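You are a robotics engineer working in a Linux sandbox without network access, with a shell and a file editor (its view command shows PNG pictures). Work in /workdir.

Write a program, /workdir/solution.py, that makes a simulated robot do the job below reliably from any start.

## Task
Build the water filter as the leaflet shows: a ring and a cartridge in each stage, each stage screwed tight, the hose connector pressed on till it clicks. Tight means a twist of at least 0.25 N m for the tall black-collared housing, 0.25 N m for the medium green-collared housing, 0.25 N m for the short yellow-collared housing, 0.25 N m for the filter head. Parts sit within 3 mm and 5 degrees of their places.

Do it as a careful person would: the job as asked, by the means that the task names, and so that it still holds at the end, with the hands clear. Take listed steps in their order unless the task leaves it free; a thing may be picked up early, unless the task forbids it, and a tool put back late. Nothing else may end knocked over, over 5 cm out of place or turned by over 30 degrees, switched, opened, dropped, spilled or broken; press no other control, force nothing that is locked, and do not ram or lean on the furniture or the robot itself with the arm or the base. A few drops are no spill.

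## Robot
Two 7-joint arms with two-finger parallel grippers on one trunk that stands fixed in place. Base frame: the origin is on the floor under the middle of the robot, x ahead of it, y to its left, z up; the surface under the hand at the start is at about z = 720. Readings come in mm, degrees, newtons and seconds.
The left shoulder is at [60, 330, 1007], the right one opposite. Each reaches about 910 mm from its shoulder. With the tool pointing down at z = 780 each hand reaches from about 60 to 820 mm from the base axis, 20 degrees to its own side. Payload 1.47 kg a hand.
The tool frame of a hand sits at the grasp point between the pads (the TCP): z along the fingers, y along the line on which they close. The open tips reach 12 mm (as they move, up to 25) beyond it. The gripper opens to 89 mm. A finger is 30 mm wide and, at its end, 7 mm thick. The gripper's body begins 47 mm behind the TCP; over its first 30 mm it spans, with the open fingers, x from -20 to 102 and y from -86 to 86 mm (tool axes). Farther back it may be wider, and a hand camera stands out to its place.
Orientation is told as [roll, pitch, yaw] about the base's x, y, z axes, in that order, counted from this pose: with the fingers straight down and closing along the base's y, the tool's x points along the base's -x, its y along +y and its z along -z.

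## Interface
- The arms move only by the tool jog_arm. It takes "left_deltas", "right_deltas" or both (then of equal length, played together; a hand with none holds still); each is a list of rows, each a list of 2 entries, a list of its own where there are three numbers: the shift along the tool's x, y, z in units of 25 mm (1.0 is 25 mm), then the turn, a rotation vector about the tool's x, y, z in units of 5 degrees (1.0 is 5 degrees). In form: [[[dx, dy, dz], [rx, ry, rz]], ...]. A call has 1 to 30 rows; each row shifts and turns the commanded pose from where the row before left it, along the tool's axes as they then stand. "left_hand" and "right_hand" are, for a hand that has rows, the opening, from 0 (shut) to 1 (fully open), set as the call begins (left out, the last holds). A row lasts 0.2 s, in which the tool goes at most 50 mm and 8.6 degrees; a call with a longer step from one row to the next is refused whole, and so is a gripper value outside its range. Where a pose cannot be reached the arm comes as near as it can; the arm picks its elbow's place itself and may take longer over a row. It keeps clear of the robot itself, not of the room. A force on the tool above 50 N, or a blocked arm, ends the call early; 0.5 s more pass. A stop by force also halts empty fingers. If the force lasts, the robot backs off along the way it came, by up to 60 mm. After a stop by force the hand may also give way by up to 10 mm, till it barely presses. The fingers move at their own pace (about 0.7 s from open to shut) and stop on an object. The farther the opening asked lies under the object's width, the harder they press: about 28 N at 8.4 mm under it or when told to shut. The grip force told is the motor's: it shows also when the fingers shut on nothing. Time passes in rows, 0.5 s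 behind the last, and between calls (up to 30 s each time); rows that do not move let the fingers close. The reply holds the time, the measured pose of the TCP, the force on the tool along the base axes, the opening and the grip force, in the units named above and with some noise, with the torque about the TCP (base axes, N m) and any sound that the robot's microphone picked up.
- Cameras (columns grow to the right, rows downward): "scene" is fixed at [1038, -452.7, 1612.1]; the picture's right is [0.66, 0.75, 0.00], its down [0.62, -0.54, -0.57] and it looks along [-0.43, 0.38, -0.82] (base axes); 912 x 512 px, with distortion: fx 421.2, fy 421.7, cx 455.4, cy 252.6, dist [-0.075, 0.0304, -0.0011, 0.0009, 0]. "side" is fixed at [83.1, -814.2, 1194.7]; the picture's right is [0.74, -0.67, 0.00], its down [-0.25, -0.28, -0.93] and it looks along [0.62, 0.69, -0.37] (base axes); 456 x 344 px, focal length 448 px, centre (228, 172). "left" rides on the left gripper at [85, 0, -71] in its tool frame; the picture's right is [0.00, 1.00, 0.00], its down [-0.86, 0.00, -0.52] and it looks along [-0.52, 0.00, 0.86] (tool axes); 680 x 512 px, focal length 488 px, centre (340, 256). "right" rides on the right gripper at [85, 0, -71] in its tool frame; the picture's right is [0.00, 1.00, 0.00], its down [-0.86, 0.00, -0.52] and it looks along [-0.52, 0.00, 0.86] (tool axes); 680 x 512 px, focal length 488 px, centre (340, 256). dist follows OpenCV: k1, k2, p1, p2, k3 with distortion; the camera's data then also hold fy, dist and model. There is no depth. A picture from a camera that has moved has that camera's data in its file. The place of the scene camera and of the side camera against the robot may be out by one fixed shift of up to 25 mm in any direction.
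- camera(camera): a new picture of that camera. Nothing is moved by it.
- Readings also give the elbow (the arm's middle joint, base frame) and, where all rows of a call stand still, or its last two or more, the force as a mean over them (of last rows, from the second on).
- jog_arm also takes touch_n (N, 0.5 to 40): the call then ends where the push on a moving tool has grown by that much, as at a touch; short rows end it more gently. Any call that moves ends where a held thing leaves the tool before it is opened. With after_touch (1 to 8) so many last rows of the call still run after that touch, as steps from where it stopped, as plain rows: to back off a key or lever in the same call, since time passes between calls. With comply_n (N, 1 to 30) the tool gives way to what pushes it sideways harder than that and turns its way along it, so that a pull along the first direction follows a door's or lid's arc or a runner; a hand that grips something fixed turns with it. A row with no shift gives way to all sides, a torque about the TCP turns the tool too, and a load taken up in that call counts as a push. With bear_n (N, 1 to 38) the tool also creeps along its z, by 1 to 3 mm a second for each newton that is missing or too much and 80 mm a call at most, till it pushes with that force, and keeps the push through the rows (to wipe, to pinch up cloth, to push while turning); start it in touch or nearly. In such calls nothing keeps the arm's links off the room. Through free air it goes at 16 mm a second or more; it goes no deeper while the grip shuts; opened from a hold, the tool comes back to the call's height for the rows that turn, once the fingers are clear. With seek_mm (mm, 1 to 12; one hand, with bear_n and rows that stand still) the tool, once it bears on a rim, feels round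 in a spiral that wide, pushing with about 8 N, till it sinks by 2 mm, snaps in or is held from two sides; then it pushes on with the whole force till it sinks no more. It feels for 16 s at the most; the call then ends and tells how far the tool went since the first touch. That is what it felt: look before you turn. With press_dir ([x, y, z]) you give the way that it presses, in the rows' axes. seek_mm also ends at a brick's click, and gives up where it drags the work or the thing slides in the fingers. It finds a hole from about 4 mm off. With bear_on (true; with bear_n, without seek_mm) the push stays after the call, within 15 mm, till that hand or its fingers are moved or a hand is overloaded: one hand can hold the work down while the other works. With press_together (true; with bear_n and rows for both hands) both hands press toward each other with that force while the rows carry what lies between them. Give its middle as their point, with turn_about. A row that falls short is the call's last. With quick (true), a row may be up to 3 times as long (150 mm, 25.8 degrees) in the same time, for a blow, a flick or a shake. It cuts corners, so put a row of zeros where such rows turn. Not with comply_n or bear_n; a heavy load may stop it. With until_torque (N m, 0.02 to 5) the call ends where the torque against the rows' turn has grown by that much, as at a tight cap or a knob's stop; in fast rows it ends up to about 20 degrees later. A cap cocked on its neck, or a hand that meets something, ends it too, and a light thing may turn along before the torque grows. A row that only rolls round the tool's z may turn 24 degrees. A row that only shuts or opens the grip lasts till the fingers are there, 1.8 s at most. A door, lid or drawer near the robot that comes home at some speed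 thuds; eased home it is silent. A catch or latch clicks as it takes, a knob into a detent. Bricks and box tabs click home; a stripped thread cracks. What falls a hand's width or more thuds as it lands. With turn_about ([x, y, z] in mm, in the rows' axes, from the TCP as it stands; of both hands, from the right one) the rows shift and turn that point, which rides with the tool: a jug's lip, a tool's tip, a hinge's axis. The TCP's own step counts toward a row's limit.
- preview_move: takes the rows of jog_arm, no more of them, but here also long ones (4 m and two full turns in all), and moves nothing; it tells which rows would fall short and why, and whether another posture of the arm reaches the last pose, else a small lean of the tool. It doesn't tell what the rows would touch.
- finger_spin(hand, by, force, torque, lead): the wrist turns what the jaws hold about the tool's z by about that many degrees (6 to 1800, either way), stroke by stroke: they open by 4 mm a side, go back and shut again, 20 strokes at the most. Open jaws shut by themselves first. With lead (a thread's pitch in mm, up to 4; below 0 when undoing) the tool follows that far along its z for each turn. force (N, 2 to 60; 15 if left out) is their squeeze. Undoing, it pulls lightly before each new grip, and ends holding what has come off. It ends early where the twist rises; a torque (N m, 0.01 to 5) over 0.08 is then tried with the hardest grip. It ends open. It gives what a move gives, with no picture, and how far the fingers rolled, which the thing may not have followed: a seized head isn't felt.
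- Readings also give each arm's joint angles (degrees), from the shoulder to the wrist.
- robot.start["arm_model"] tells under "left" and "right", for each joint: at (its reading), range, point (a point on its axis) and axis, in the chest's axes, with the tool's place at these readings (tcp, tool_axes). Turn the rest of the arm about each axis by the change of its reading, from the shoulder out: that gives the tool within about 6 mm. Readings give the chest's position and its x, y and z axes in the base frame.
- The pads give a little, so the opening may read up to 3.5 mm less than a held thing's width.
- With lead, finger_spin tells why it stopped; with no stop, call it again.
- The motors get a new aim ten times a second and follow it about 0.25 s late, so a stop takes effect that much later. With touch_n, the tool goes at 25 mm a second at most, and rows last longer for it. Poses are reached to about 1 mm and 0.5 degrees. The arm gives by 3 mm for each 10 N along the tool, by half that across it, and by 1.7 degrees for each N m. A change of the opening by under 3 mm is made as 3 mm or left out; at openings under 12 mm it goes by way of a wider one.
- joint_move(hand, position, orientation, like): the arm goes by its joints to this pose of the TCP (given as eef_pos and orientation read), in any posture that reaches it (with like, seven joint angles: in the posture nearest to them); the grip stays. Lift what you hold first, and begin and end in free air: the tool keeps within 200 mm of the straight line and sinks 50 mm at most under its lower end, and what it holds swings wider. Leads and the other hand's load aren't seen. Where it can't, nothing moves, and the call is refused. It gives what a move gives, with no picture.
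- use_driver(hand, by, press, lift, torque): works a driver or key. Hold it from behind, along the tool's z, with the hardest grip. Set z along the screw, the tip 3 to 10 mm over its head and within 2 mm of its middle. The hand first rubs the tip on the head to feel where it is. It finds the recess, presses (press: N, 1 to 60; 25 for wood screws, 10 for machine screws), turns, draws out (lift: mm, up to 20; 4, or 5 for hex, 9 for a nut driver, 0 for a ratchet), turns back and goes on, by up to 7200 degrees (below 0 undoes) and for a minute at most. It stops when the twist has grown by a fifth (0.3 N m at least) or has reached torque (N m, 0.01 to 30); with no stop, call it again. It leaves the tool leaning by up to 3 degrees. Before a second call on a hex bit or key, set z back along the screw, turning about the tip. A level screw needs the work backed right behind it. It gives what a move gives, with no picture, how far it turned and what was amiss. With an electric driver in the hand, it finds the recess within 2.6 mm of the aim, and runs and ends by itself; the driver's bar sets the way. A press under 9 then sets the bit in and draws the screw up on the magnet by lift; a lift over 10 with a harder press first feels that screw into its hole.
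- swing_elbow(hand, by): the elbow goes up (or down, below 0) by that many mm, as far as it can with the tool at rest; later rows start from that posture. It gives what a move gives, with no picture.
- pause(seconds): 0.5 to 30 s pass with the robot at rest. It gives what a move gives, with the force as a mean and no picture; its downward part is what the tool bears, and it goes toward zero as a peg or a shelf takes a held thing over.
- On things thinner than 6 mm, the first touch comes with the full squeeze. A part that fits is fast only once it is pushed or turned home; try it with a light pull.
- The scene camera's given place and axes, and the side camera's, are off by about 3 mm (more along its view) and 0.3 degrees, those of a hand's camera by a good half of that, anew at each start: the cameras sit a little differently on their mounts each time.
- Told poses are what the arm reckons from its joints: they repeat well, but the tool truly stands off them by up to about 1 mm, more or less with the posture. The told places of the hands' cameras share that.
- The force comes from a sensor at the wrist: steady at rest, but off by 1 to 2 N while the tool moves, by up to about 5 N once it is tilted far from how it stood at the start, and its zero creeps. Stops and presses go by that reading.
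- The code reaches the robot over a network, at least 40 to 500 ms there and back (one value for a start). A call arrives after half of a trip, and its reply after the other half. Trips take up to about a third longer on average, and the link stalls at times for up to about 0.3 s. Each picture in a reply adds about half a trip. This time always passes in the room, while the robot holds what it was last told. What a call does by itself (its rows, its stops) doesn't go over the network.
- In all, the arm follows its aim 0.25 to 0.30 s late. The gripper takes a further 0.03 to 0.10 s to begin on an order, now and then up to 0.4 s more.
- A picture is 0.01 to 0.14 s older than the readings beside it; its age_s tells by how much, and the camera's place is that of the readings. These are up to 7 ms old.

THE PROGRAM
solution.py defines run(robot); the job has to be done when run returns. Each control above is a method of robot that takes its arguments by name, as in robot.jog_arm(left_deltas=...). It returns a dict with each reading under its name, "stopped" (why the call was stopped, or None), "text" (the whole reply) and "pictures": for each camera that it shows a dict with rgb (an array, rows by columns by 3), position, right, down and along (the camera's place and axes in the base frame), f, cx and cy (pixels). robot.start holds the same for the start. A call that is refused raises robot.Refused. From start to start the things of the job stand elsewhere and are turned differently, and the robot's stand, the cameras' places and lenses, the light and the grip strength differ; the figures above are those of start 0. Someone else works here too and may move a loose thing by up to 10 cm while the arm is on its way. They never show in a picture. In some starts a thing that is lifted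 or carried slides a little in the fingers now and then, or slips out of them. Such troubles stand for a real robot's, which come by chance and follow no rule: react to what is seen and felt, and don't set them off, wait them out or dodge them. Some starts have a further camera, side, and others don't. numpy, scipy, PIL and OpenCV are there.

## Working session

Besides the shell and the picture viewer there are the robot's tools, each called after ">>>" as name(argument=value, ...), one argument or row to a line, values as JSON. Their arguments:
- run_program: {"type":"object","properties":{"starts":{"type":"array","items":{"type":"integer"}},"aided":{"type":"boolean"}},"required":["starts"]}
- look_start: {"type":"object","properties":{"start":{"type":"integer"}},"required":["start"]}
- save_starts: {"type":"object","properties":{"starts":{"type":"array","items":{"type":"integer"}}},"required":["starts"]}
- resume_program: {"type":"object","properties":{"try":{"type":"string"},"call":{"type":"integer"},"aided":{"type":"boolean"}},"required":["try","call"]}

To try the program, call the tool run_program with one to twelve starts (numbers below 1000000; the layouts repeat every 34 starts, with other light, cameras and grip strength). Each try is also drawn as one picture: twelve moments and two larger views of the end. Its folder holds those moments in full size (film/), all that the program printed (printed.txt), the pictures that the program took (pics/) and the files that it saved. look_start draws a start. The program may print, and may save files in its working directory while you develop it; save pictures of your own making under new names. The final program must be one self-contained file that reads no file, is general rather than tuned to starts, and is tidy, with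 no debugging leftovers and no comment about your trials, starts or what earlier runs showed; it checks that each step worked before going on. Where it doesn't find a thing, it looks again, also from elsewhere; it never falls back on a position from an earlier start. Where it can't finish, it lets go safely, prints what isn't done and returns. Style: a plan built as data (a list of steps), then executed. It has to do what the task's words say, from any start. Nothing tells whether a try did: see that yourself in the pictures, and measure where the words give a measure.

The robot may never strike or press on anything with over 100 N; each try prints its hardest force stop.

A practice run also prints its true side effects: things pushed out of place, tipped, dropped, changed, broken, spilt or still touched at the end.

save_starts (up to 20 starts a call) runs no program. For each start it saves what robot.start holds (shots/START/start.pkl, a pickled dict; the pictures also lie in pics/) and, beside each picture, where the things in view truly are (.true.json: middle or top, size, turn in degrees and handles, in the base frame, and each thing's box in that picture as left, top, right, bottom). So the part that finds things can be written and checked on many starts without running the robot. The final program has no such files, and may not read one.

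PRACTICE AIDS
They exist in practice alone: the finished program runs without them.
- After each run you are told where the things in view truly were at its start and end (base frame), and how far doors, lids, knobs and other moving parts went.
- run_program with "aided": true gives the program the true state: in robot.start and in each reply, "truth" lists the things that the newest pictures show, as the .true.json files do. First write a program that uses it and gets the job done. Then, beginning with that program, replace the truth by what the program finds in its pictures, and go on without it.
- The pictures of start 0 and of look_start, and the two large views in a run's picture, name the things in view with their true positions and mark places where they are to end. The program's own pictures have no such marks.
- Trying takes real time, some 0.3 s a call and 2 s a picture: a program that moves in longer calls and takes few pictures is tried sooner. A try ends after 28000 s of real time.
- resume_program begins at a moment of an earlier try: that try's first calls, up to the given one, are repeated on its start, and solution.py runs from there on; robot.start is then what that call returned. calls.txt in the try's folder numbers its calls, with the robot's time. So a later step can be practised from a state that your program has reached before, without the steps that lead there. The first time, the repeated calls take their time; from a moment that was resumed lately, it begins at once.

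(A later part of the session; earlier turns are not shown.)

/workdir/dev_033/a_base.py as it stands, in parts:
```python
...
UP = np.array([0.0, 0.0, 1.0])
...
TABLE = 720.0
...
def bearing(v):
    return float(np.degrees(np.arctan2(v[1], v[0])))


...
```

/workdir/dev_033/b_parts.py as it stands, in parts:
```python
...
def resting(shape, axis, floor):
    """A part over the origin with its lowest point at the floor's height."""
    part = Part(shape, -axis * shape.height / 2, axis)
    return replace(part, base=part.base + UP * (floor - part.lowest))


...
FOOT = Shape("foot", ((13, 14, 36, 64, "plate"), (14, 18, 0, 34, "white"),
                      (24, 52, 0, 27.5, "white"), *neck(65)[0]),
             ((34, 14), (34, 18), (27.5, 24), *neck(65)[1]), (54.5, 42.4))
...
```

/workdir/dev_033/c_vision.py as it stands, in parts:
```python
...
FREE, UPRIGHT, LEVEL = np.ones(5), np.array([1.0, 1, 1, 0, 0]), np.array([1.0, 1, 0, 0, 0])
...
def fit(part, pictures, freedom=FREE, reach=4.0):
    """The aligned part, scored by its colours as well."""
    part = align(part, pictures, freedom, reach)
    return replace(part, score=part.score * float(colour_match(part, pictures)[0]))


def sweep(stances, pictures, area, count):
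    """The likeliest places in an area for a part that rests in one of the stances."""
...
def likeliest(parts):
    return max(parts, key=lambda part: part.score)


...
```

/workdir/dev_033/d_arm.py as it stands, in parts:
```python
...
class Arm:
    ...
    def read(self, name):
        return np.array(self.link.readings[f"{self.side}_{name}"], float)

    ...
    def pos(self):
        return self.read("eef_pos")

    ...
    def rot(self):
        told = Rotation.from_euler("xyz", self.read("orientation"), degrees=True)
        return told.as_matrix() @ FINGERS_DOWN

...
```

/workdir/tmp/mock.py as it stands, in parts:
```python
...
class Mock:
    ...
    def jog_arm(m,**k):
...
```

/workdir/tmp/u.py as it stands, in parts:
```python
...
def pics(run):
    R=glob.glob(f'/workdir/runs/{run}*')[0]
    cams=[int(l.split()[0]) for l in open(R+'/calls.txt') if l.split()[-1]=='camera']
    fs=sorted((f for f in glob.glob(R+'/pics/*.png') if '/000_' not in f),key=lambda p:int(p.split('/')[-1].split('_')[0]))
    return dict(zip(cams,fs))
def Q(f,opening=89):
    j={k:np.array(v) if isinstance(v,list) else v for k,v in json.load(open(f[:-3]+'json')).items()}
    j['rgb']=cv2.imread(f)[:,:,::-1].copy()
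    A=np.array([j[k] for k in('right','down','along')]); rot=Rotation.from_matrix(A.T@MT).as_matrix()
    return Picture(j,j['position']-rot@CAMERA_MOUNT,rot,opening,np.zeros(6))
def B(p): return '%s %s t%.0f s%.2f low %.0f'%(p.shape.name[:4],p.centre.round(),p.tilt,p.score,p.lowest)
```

View /workdir/tmp/last.png

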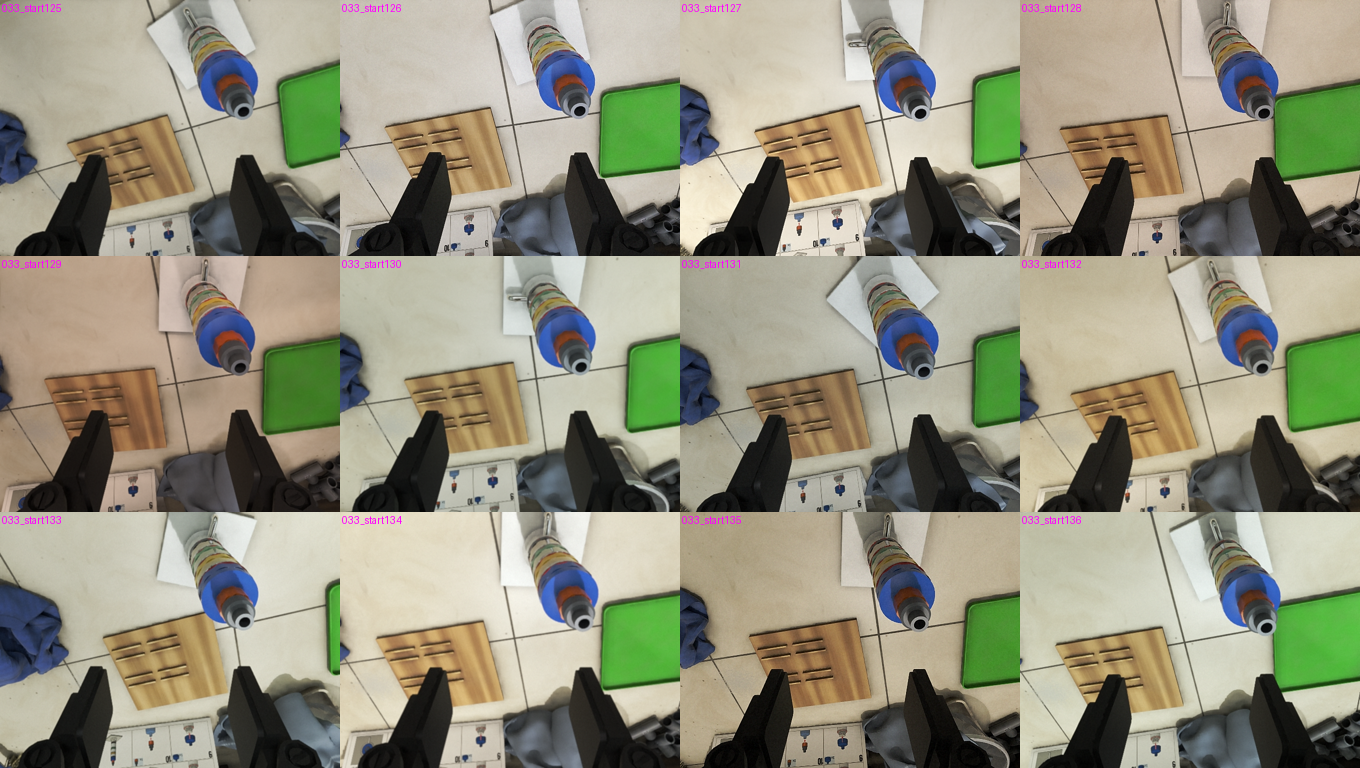

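View /workdir/tmp/vcal.png

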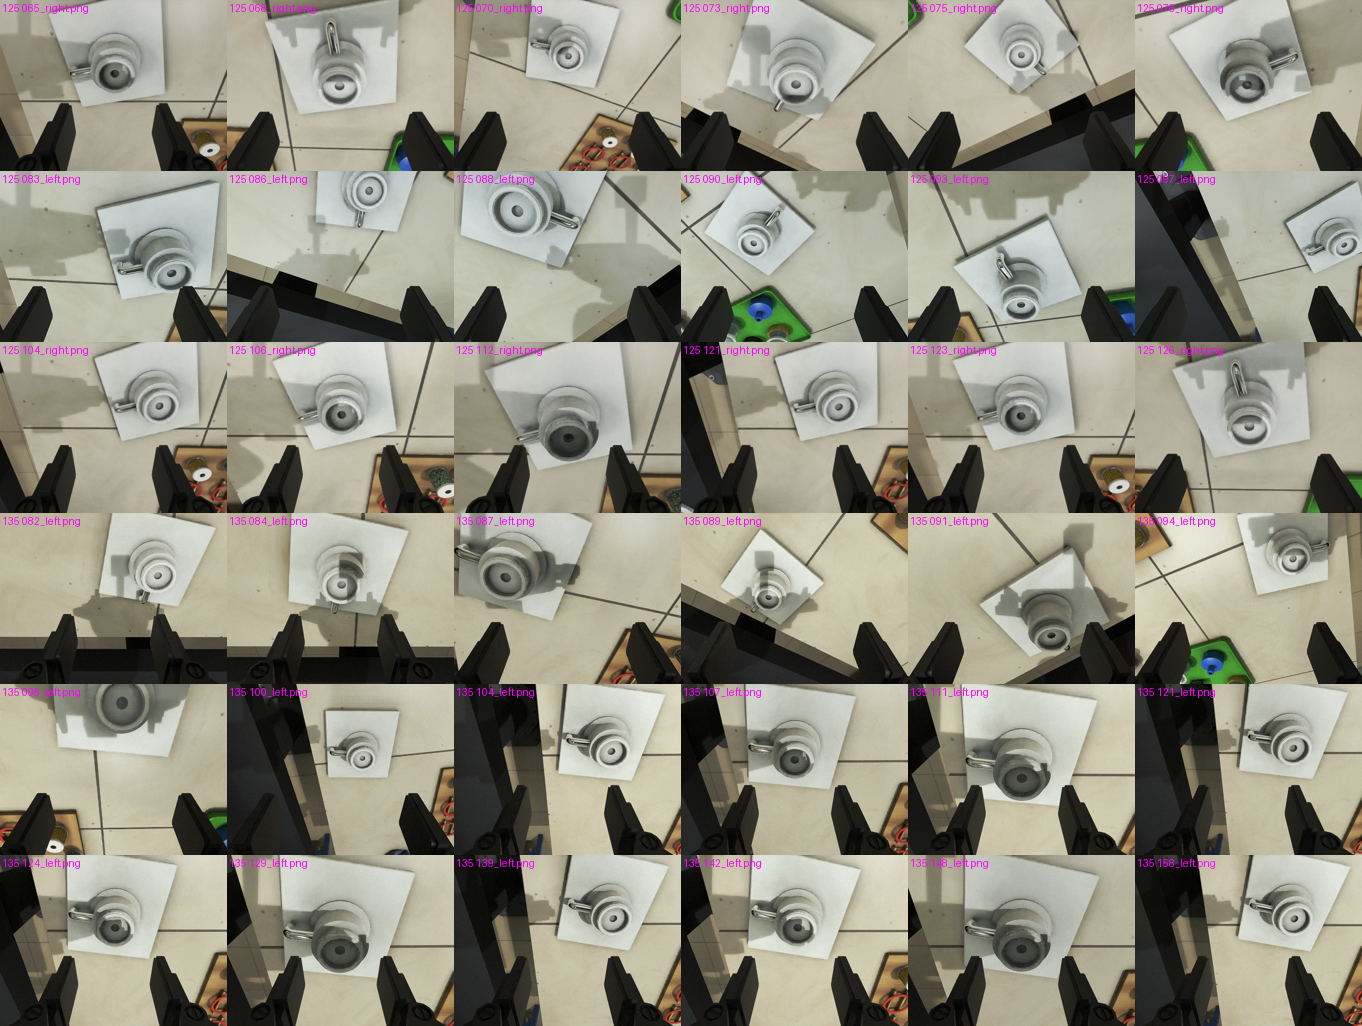

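```bash
cd /workdir; export OMP_NUM_THREADS=1 OPENBLAS_NUM_THREADS=1; cat tmp/u.py; sed -n 95,200p runs/033_start135/calls.txt | awk '{printf "%s:%s%s ", $1,$2,substr($4,1,1)}'; echo; cat runs/033_start135/pics/111_left.json; cat dev/z_dbg.py
```

```text
"""pictures of a run without data.pkl"""
import json
exec(open('/workdir/tmp/r.py').read())
MT=np.array([[0,1,0],[-.8565,0,-.5162],[-.5162,0,.8565]])
def pics(run):
    R=glob.glob(f'/workdir/runs/{run}*')[0]
    cams=[int(l.split()[0]) for l in open(R+'/calls.txt') if l.split()[-1]=='camera']
    fs=sorted((f for f in glob.glob(R+'/pics/*.png') if '/000_' not in f),key=lambda p:int(p.split('/')[-1].split('_')[0]))
    return dict(zip(cams,fs))
def Q(f,opening=89):
    j={k:np.array(v) if isinstance(v,list) else v for k,v in json.load(open(f[:-3]+'json')).items()}
    j['rgb']=cv2.imread(f)[:,:,::-1].copy()
    A=np.array([j[k] for k in('right','down','along')]); rot=Rotation.from_matrix(A.T@MT).as_matrix()
    return Picture(j,j['position']-rot@CAMERA_MOUNT,rot,opening,np.zeros(6))
def B(p): return '%s %s t%.0f s%.2f low %.0f'%(p.shape.name[:4],p.centre.round(),p.tilt,p.score,p.lowest)
95:241.1j 96:243.2j 97:243.7c 98:246.0j 99:246.4c 100:248.5j 101:251.2j 102:252.8j 103:254.3j 104:254.7c 105:257.9j 106:260.2j 107:262.2j 108:264.4j 109:266.0j 110:268.2j 111:270.3j 112:272.5j 113:272.9c 114:275.2j 115:275.7c 116:277.8j 117:279.3j 118:282.0j 119:283.6j 120:285.1j 121:285.5c 122:288.7j 123:291.0j 124:292.8j 125:294.5j 126:296.0j 127:298.4j 128:300.5j 129:302.6j 130:303.1c 131:305.4j 132:305.9c 133:308.0j 134:310.8j 135:312.3j 136:313.9j 137:314.3c 138:317.5j 139:319.8j 140:321.8j 141:323.7j 142:325.2j 143:326.9j 144:329.1j 145:331.3j 146:331.7c 147:334.0j 148:334.4c 149:336.6j 150:339.3j 151:340.9j 152:342.4j 153:342.8c 154:346.1j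 155:348.4j 156:350.4j 157:352.5j 158:354.6j 159:356.8j 160:360.8j 161:361.2c 162:363.6j 163:364.0c 164:366.1j 165:368.8j 166:370.4j 167:370.7c 168:373.9j 169:376.3j 170:378.1j 171:380.2j 172:382.4j 173:384.6j 174:386.9j 175:387.3c 176:389.6j 177:390.0c 178:394.6j 179:395.1c 180:398.6j 181:399.0c 182:402.8j 183:403.2c 184:406.7j 185:407.1c 186:410.7j 187:411.1c 188:418.7j 189:422.2j 190:424.7j 191:429.6j 192:430.0c 193:433.6j 194:434.0c 195:437.8j 196:438.2c 197:441.7j 198:442.1c 199:445.6j 200:446.0c 
{"position": [343.4, 167.6, 896.2], "right": [1.0, 0.0001, -0.0012], "down": [0.0007, -0.8549, 0.5187], "along": [-0.001, -0.5187, -0.8549], "f": 488.5, "cx": 340.0, "cy": 256.0, "age_s": 0.022}

import pickle, time
np.set_printoptions(precision=1, suppress=True, linewidth=200)
DBG = {"truth": [], "pics": [], "lines": []}
NAMES = {'filter foot': FOOT, 'tall black-collared housing': TALL, 'medium green-collared housing': MEDIUM, 'short yellow-collared housing': SHORT, 'filter head': HEAD, 'sealing ring': RING, 'carbon cartridge': CARBON, 'zeolite cartridge': ZEOLITE, 'felt cartridge': FELT, 'mesh cartridge': MESH, 'hose connector': CONNECTOR}
def start_log(builder):
    DBG["b"] = builder; DBG["n"] = 0
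    call = builder.link.call
    def counted(control, **a):
        DBG["n"] += 1
        r = call(control, **a)
        x = extras(r)
        if r.get("stopped"): DBG["why"] = r["stopped"][:110]
        if x and not (a.get("touch_n") or a.get("until_torque")) or "sound" in x or "heard" in x: log("   !", control, x)
        return r
    builder.link.call = counted
def extras(r):
    x = {k: v for k, v in r.items() if k not in ('text', 'pictures', 'truth', 'chest position', 'chest axes', 'time_s') and not k.startswith(('left_', 'right_', 'stopped in')) and 'allow' not in k and v is not None}
    return str(x)[:260] if x else ''
def note(reply, arm):
    DBG["n"] += 1
    DBG["truth"] = reply.get("truth") or []
    p = {k: v for k, v in reply["pictures"][arm.side].items() if k != "rgb"}
    b = DBG["b"]
    pack = lambda q: q and (q.shape.name, q.base, q.axis)
    p.update(n=DBG["n"], side=arm.side, pos=arm.pos, rot=arm.rot, opening=arm.opening, error=arm.camera_error, truth=DBG["truth"], held=pack(b.held),
             loose=[pack(q) for q in b.room.loose] if b.room else [], stack=[pack(q) for q in b.room.stack] if b.room else [])
    DBG["pics"].append(p)
def true_of(part):
    ts = [t for t in DBG["truth"] if NAMES.get(t["name"]) is part.shape]
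    return min(ts, key=lambda t: length(t["centre"] - part.centre)) if ts else None
def off(part):
    t = true_of(part)
    return length(part.centre - t["centre"]) if t else 0
def brief(part):
    t = true_of(part)
    s = "%s %s t%.0f s%.2f" % (part.shape.name[:4], part.centre.round().astype(int), part.tilt, part.score)
    return s + (" err%s T%.0f" % (part.centre - t["centre"], t["tilt"]) if t else "")
def log(*a):
    DBG["lines"].append(" ".join(["%4d %4.0f" % (DBG["n"], DBG["b"].link.readings["time_s"])] + [str(x) for x in a]))
    print(DBG["lines"][-1])
def end_log():
    pickle.dump(DBG["pics"], open("data.pkl", "wb"))
    print(" " * 2500)
def yaws():
    return [(t["name"][:4], t["yaw"]) for t in DBG["truth"] if NAMES.get(t["name"]) in (FOOT, TALL, MEDIUM, SHORT, HEAD) and length((t["centre"] - DBG["b"].room.stack[0].base)[:2]) < 10]
```

```bash
cd /workdir; export OMP_NUM_THREADS=1 OPENBLAS_NUM_THREADS=1; cat > tmp/v1.py <<'E'
exec(open('/workdir/tmp/u.py').read())
ps=pics('033_start135')
for n,f in ps.items():
    if 20<n<200:
        q=Q(f,58)
        st=resting(FOOT,UP,TABLE)
        g=list(sweep([st],[q],((280,700),(-100,250)),4))
        fs=[fit(x,[q],LEVEL,5.0) for x in g]
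        b=likeliest([st]+fs)
        print(n,f.split('/')[-1],q.pos.round(),'yaw %.0f'%bearing(-q.rot[:,0]),B(b))
E
python3 tmp/v1.py
```

```text
22 030_left.png [642. 128. 865.] yaw -90 foot [642. 130. 752.] t0 s0.42 low 720
26 035_left.png [642. 127. 826.] yaw -90 foot [642. 129. 752.] t0 s0.29 low 720
34 046_left.png [469. 129. 892.] yaw -90 foot [524. 130. 752.] t0 s0.53 low 720
36 048_left.png [524. 129. 867.] yaw -90 foot [525. 131. 752.] t0 s0.44 low 720
40 053_left.png [526. 128. 825.] yaw -90 foot [524. 131. 752.] t0 s0.33 low 720
48 064_left.png [406. 185. 892.] yaw 180 foot [407. 131. 752.] t0 s0.53 low 720
50 066_left.png [406. 131. 867.] yaw 180 foot [408. 129. 752.] t0 s0.40 low 720
55 072_left.png [405. 130. 826.] yaw 180 foot [407. 128. 752.] t0 s0.29 low 720
63 082_left.png [403. 131. 892.] yaw 180 foot [408.  77. 752.] t0 s0.50 low 720
65 084_left.png [404.  76. 867.] yaw 180 foot [409.  75. 752.] t0 s0.40 low 720
67 087_left.png [406.  75. 844.] yaw -76 foot [346.  85. 752.] t0 s0.48 low 720
69 089_left.png [406.  75. 924.] yaw -146 foot [347.  84. 752.] t0 s0.57 low 720
71 091_left.png [406.  75. 844.] yaw 139 foot [347.  80. 752.] t0 s0.54 low 720
73 094_left.png [406.  75. 924.] yaw 68 foot [344.  82. 752.] t0 s0.59 low 720
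75 096_left.png [406.  75. 844.] yaw -1 foot [343.  83. 752.] t0 s0.49 low 720
78 100_left.png [312. 132. 952.] yaw -97 foot [344.  86. 752.] t0 s0.63 low 720
82 104_left.png [288.  86. 891.] yaw -90 foot [343.  85. 752.] t0 s0.53 low 720
84 107_left.png [344.  85. 866.] yaw -90 foot [344.  85. 752.] t0 s0.45 low 720
88 111_left.png [343.  82. 825.] yaw -90 foot [344.  85. 752.] t0 s0.32 low 720
97 121_left.png [296.  82. 892.] yaw -90 foot [351.  85. 752.] t0 s0.52 low 720
99 124_left.png [350.  82. 867.] yaw -90 foot [352.  85. 752.] t0 s0.42 low 720
104 129_left.png [352.  83. 825.] yaw -90 foot [353.  85. 752.] t0 s0.32 low 720
113 139_left.png [310.  83. 893.] yaw -90 foot [367.  86. 752.] t0 s0.52 low 720
115 142_left.png [365.  83. 869.] yaw -90 foot [368.  86. 752.] t0 s0.42 low 720
121 148_left.png [368.  83. 825.] yaw -90 foot [369.  86. 752.] t0 s0.28 low 720
130 158_left.png [316.  83. 893.] yaw -90 foot [373.  87. 752.] t0 s0.52 low 720
132 160_left.png [371.  84. 867.] yaw -90 foot [373.  88. 752.] t0 s0.43 low 720
137 166_left.png [374.  86. 825.] yaw -90 foot [375.  88. 752.] t0 s0.30 low 720
146 176_left.png [328.  85. 893.] yaw -90 foot [384.  88. 752.] t0 s0.54 low 720
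148 178_left.png [383.  86. 867.] yaw -90 foot [385.  89. 752.] t0 s0.41 low 720
153 184_left.png [385.  86. 825.] yaw -90 foot [384.  89. 752.] t0 s0.31 low 720
161 193_left.png [398. 140. 892.] yaw 180 foot [400.  88. 752.] t0 s0.52 low 720
163 195_left.png [398.  85. 867.] yaw 180 foot [401.  86. 752.] t0 s0.40 low 720
167 199_left.png [398.  87. 826.] yaw 180 foot [400.  86. 752.] t0 s0.28 low 720
175 208_left.png [397. 130. 892.] yaw -180 foot [400.  76. 752.] t0 s0.51 low 720
177 210_left.png [397.  75. 867.] yaw -180 foot [401.  74. 752.] t0 s0.41 low 720
179 212_left.png [397.  74. 844.] yaw -77 foot [397.  77. 752.] t0 s0.36 low 720
181 214_left.png [397.  74. 924.] yaw -147 foot [400.  75. 752.] t0 s0.57 low 720
183 217_left.png [397.  74. 844.] yaw 138 foot [399.  74. 752.] t0 s0.45 low 720
185 219_left.png [397.  75. 924.] yaw 68 foot [397.  74. 752.] t0 s0.56 low 720
187 221_left.png [397.  74. 844.] yaw -2 foot [396.  75. 752.] t0 s0.37 low 720
192 227_right.png [398.  75. 847.] yaw 10 foot [401.  75. 752.] t0 s0.45 low 720
194 229_right.png [398.  76. 927.] yaw -60 foot [399.  73. 752.] t0 s0.69 low 720
196 231_right.png [398.  76. 847.] yaw -135 foot [397.  75. 752.] t0 s0.55 low 720
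198 233_right.png [398.  76. 927.] yaw 155 foot [398.  77. 752.] t0 s0.71 low 720
```

```bash
cd /workdir; sed -n 86,97p runs/033_start135/calls.txt
cat > solution.py <<'E'
import numpy as np
from scipy.spatial.transform import Rotation
STILL=[[0.,0,0],[0.,0,0]]
def show(tag,r):
    print(tag,r['time_s'],r['left_eef_pos'],r['left_orientation'],'F',r['left_contact_force'],'T',r['left_ft_torque'],'w',r['left_width'],'J',r['left_joint angles'],'|',str(r.get('stopped'))[:150])
def run(robot):
    r=robot.start; show('start',r)
    rot=Rotation.from_euler('xyz',r['left_orientation'],degrees=True).as_matrix()@np.diag([-1.,1,-1])
    row=[(rot.T@np.array([5.,0,0])/25).tolist(),[0.,0,0]]
    r=robot.jog_arm(left_deltas=[row]*12+[STILL]*2,touch_n=35.0); show('push',r); print(r['text'][:900])
    r=robot.jog_arm(left_deltas=[STILL]*3); show('still',r)
    for i in range(8):
        r=robot.jog_arm(left_deltas=[row]+[STILL]*2); show('step',r)
E
```

```text
86 224.6 s jog_arm
87 226.1 s jog_arm
88 226.5 s camera
89 229.7 s jog_arm
90 232.1 s jog_arm
91 233.8 s jog_arm
92 235.6 s jog_arm
93 237.1 s jog_arm
94 238.9 s jog_arm
95 241.1 s jog_arm
96 243.2 s jog_arm
97 243.7 s camera
```

>>> resume_program(
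  try="033_start135",
  call=91,
)

```text
start 135: the program ran to its end; ended at 249 s after 10 calls; force stops 3, the hardest at 50 N; side effects: filter foot is still touched; picture: runs/034_start135/film.png
truly, at the start (base frame, mm): filter foot middle [642.0, 128.0, 752.0], turned -101.0 degrees; sealing ring middle [564.0, -100.0, 739.0], turned -90.0 degrees; carbon cartridge middle [689.0, -23.0, 753.0], turned -98.0 degrees; sealing ring middle [564.0, -178.0, 739.0], turned -90.0 degrees; zeolite cartridge middle [628.0, -9.0, 749.0], turned -24.0 degrees; sealing ring middle [642.0, -100.0, 739.0], turned -90.0 degrees; felt cartridge middle [560.0, -25.0, 745.0], turned -90.0 degrees; sealing ring middle [642.0, -178.0, 739.0], turned -90.0 degrees; mesh cartridge middle [708.0, -100.0, 739.0], turned -90.0 degrees; tall black-collared housing middle [677.0, 379.0, 751.0], turned -160.0 degrees; medium green-collared housing middle [669.0, 266.0, 753.0], turned -5.0 degrees; short yellow-collared housing middle [569.0, 394.0, 749.0], turned -15.0 degrees; filter head middle [582.0, 280.0, 747.0], turned -90.0 degrees; hose connector middle [808.0, -211.0, 733.0], turned 178.0 degrees; cartridge board middle [630.0, -105.0, 728.0], turned -90.0 degrees; green housing tray middle [634.0, 326.0, 728.0], turned -90.0 degrees
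truly, at the end (base frame, mm): filter foot middle [372.0, 85.0, 752.0], turned -101.0 degrees; sealing ring middle [564.0, -100.0, 739.0], turned -90.0 degrees; carbon cartridge middle [689.0, -23.0, 753.0], turned -98.0 degrees; sealing ring middle [564.0, -178.0, 739.0], turned -90.0 degrees; zeolite cartridge middle [628.0, -9.0, 749.0], turned -24.0 degrees; sealing ring middle [642.0, -100.0, 739.0], turned -90.0 degrees; felt cartridge middle [560.0, -25.0, 745.0], turned -90.0 degrees; sealing ring middle [642.0, -178.0, 739.0], turned -90.0 degrees; mesh cartridge middle [708.0, -100.0, 739.0], turned -90.0 degrees; tall black-collared housing middle [677.0, 379.0, 751.0], turned -160.0 degrees; medium green-collared housing middle [669.0, 266.0, 753.0], turned -5.0 degrees; short yellow-collared housing middle [569.0, 394.0, 749.0], turned -15.0 degrees; filter head middle [582.0, 280.0, 747.0], turned -90.0 degrees; hose connector middle [808.0, -211.0, 733.0], turned 178.0 degrees; blue t-shirt middle [463.0, -406.0, 765.0], its own corners (two of the hem, then the upper outer ends) [[563.0, -450.0, 722.0], [530.0, -431.0, 721.0], [560.0, -366.0, 750.0], [560.0, -381.0, 724.0]], the middle of its top edge [405.0, -384.0, 798.0], 12% lying open; cartridge board middle [630.0, -105.0, 728.0], turned -90.0 degrees
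90.0]
left_contact_force: [4.7, 4.9, 0.0]
left_ft_torque: [0.13, -0.07, 0.06]
left_width: 42.1
left_finger_force: 26.5
left_joint angles: [-20.9, 4.9, 60.3, 146.6, -8.7, 31.8, 136.8]
left_elbow: [124.0, 305.9, 1296.9]
right_eef_pos: [370.5, -399.6, 1020.5]
right_orientation: [0.2, 0.0, -72.4]
right_contact_force: [0.7, 0.1, -0.1]
right_ft_torque: [-0.01, 0.1, 0.0]
right_width: 88.8
right_finger_force: 0.1
right_joint angles: [-13.5, -31.8, 0.6, 137.2, 0.4, 74.4, -120.7]
right_elbow: [-45.9, -303.9, 1283.8]
left joints allow a turn about the tool's z of: [350.0, -40.0]
chest position: [0.4, -0.1, 1007.0]
chest axes: [[1.0, 0.0, -0.0002], [0.0, 1.0, -0.0001], [0.0002, 0.0001, 1.0]]
stops so far: 1, the hardest at 50 N
stopped in row 4 (left hand): the force on the tool passed its limit at 50 N (the readings are
still 237.0 [351.4, 84.5, 796.2] [-0.2, 0.7, -90.0] F [4.4, 4.4, 0.0] T [0.11, -0.16, 0.08] w 42.1 J [-20.8, 5.0, 60.2, 146.5, -8.9, 32.0, 136.9] | None
step 238.5 [351.5, 84.4, 796.1] [-0.4, 0.7, -90.1] F [-5.9, 3.5, 2.8] T [0.07, -0.3, 0.21] w 42.1 J [-20.8, 5.3, 60.0, 146.2, -9.2, 32.3, 136.9] | None
step 240.1 [353.2, 84.1, 796.3] [-0.7, 0.6, -90.4] F [-15.2, 6.6, 10.6] T [0.02, -0.18, 0.01] w 42.1 J [-20.8, 6.0, 59.7, 145.7, -9.6, 32.6, 136.7] | None
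step 241.6 [357.4, 83.1, 796.2] [-0.8, 0.5, -90.2] F [-14.7, 4.1, 8.7] T [-0.02, -0.13, 0.1] w 42.1 J [-20.4, 7.1, 58.9, 144.8, -11.1, 33.0, 137.5] | None
step 243.0 [361.3, 82.7, 796.3] [-0.9, 0.5, -90.1] F [-3.3, 1.1, 3.1] T [0.08, 0.14, -0.06] w 42.1 J [-20.0, 7.8, 58.2, 144.3, -11.8, 33.2, 137.9] | stopped in row 3 (left hand): the force on the tool passed its limit at 50 N (the readings are from after the stop); the commanded pose is now the mea
step 244.6 [361.3, 82.6, 796.3] [-0.8, 0.6, -90.1] F [-9.9, 0.4, 3.8] T [-0.07, -0.1, 0.21] w 42.1 J [-19.8, 7.9, 58.0, 144.1, -12.1, 33.3, 138.2] | None
step 246.1 [363.9, 82.6, 796.2] [-0.9, 0.6, -90.3] F [-15.0, 3.0, 8.5] T [0.02, -0.13, 0.11] w 42.1 J [-19.5, 8.5, 57.5, 143.6, -12.9, 33.6, 138.3] | None
step 247.6 [369.6, 82.4, 796.5] [-0.9, 0.6, -90.3] F [-15.2, 2.2, 7.5] T [-0.02, -0.14, 0.13] w 42.1 J [-19.0, 9.6, 56.5, 142.6, -14.3, 34.0, 138.8] | None
step 248.9 [372.0, 82.6, 796.5] [-0.9, 0.6, -90.2] F [-1.4, 0.4, 0.6] T [0.14, 0.24, 0.03] w 41.6 J [-18.9, 9.8, 56.1, 142.4, -14.4, 34.0, 138.8] | stopped in row 2 (left hand): the force on the tool passed its limit at 50 N (the readings are from after the stop); the commanded pose is now the mea
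```

```bash
cd /workdir; cp tmp/final_033.py solution.py; md5sum solution.py runs/033_start125/solution.py
```

```text
69859cd81967d9538234170af53862fd  solution.py
69859cd81967d9538234170af53862fd  runs/033_start125/solution.py
```

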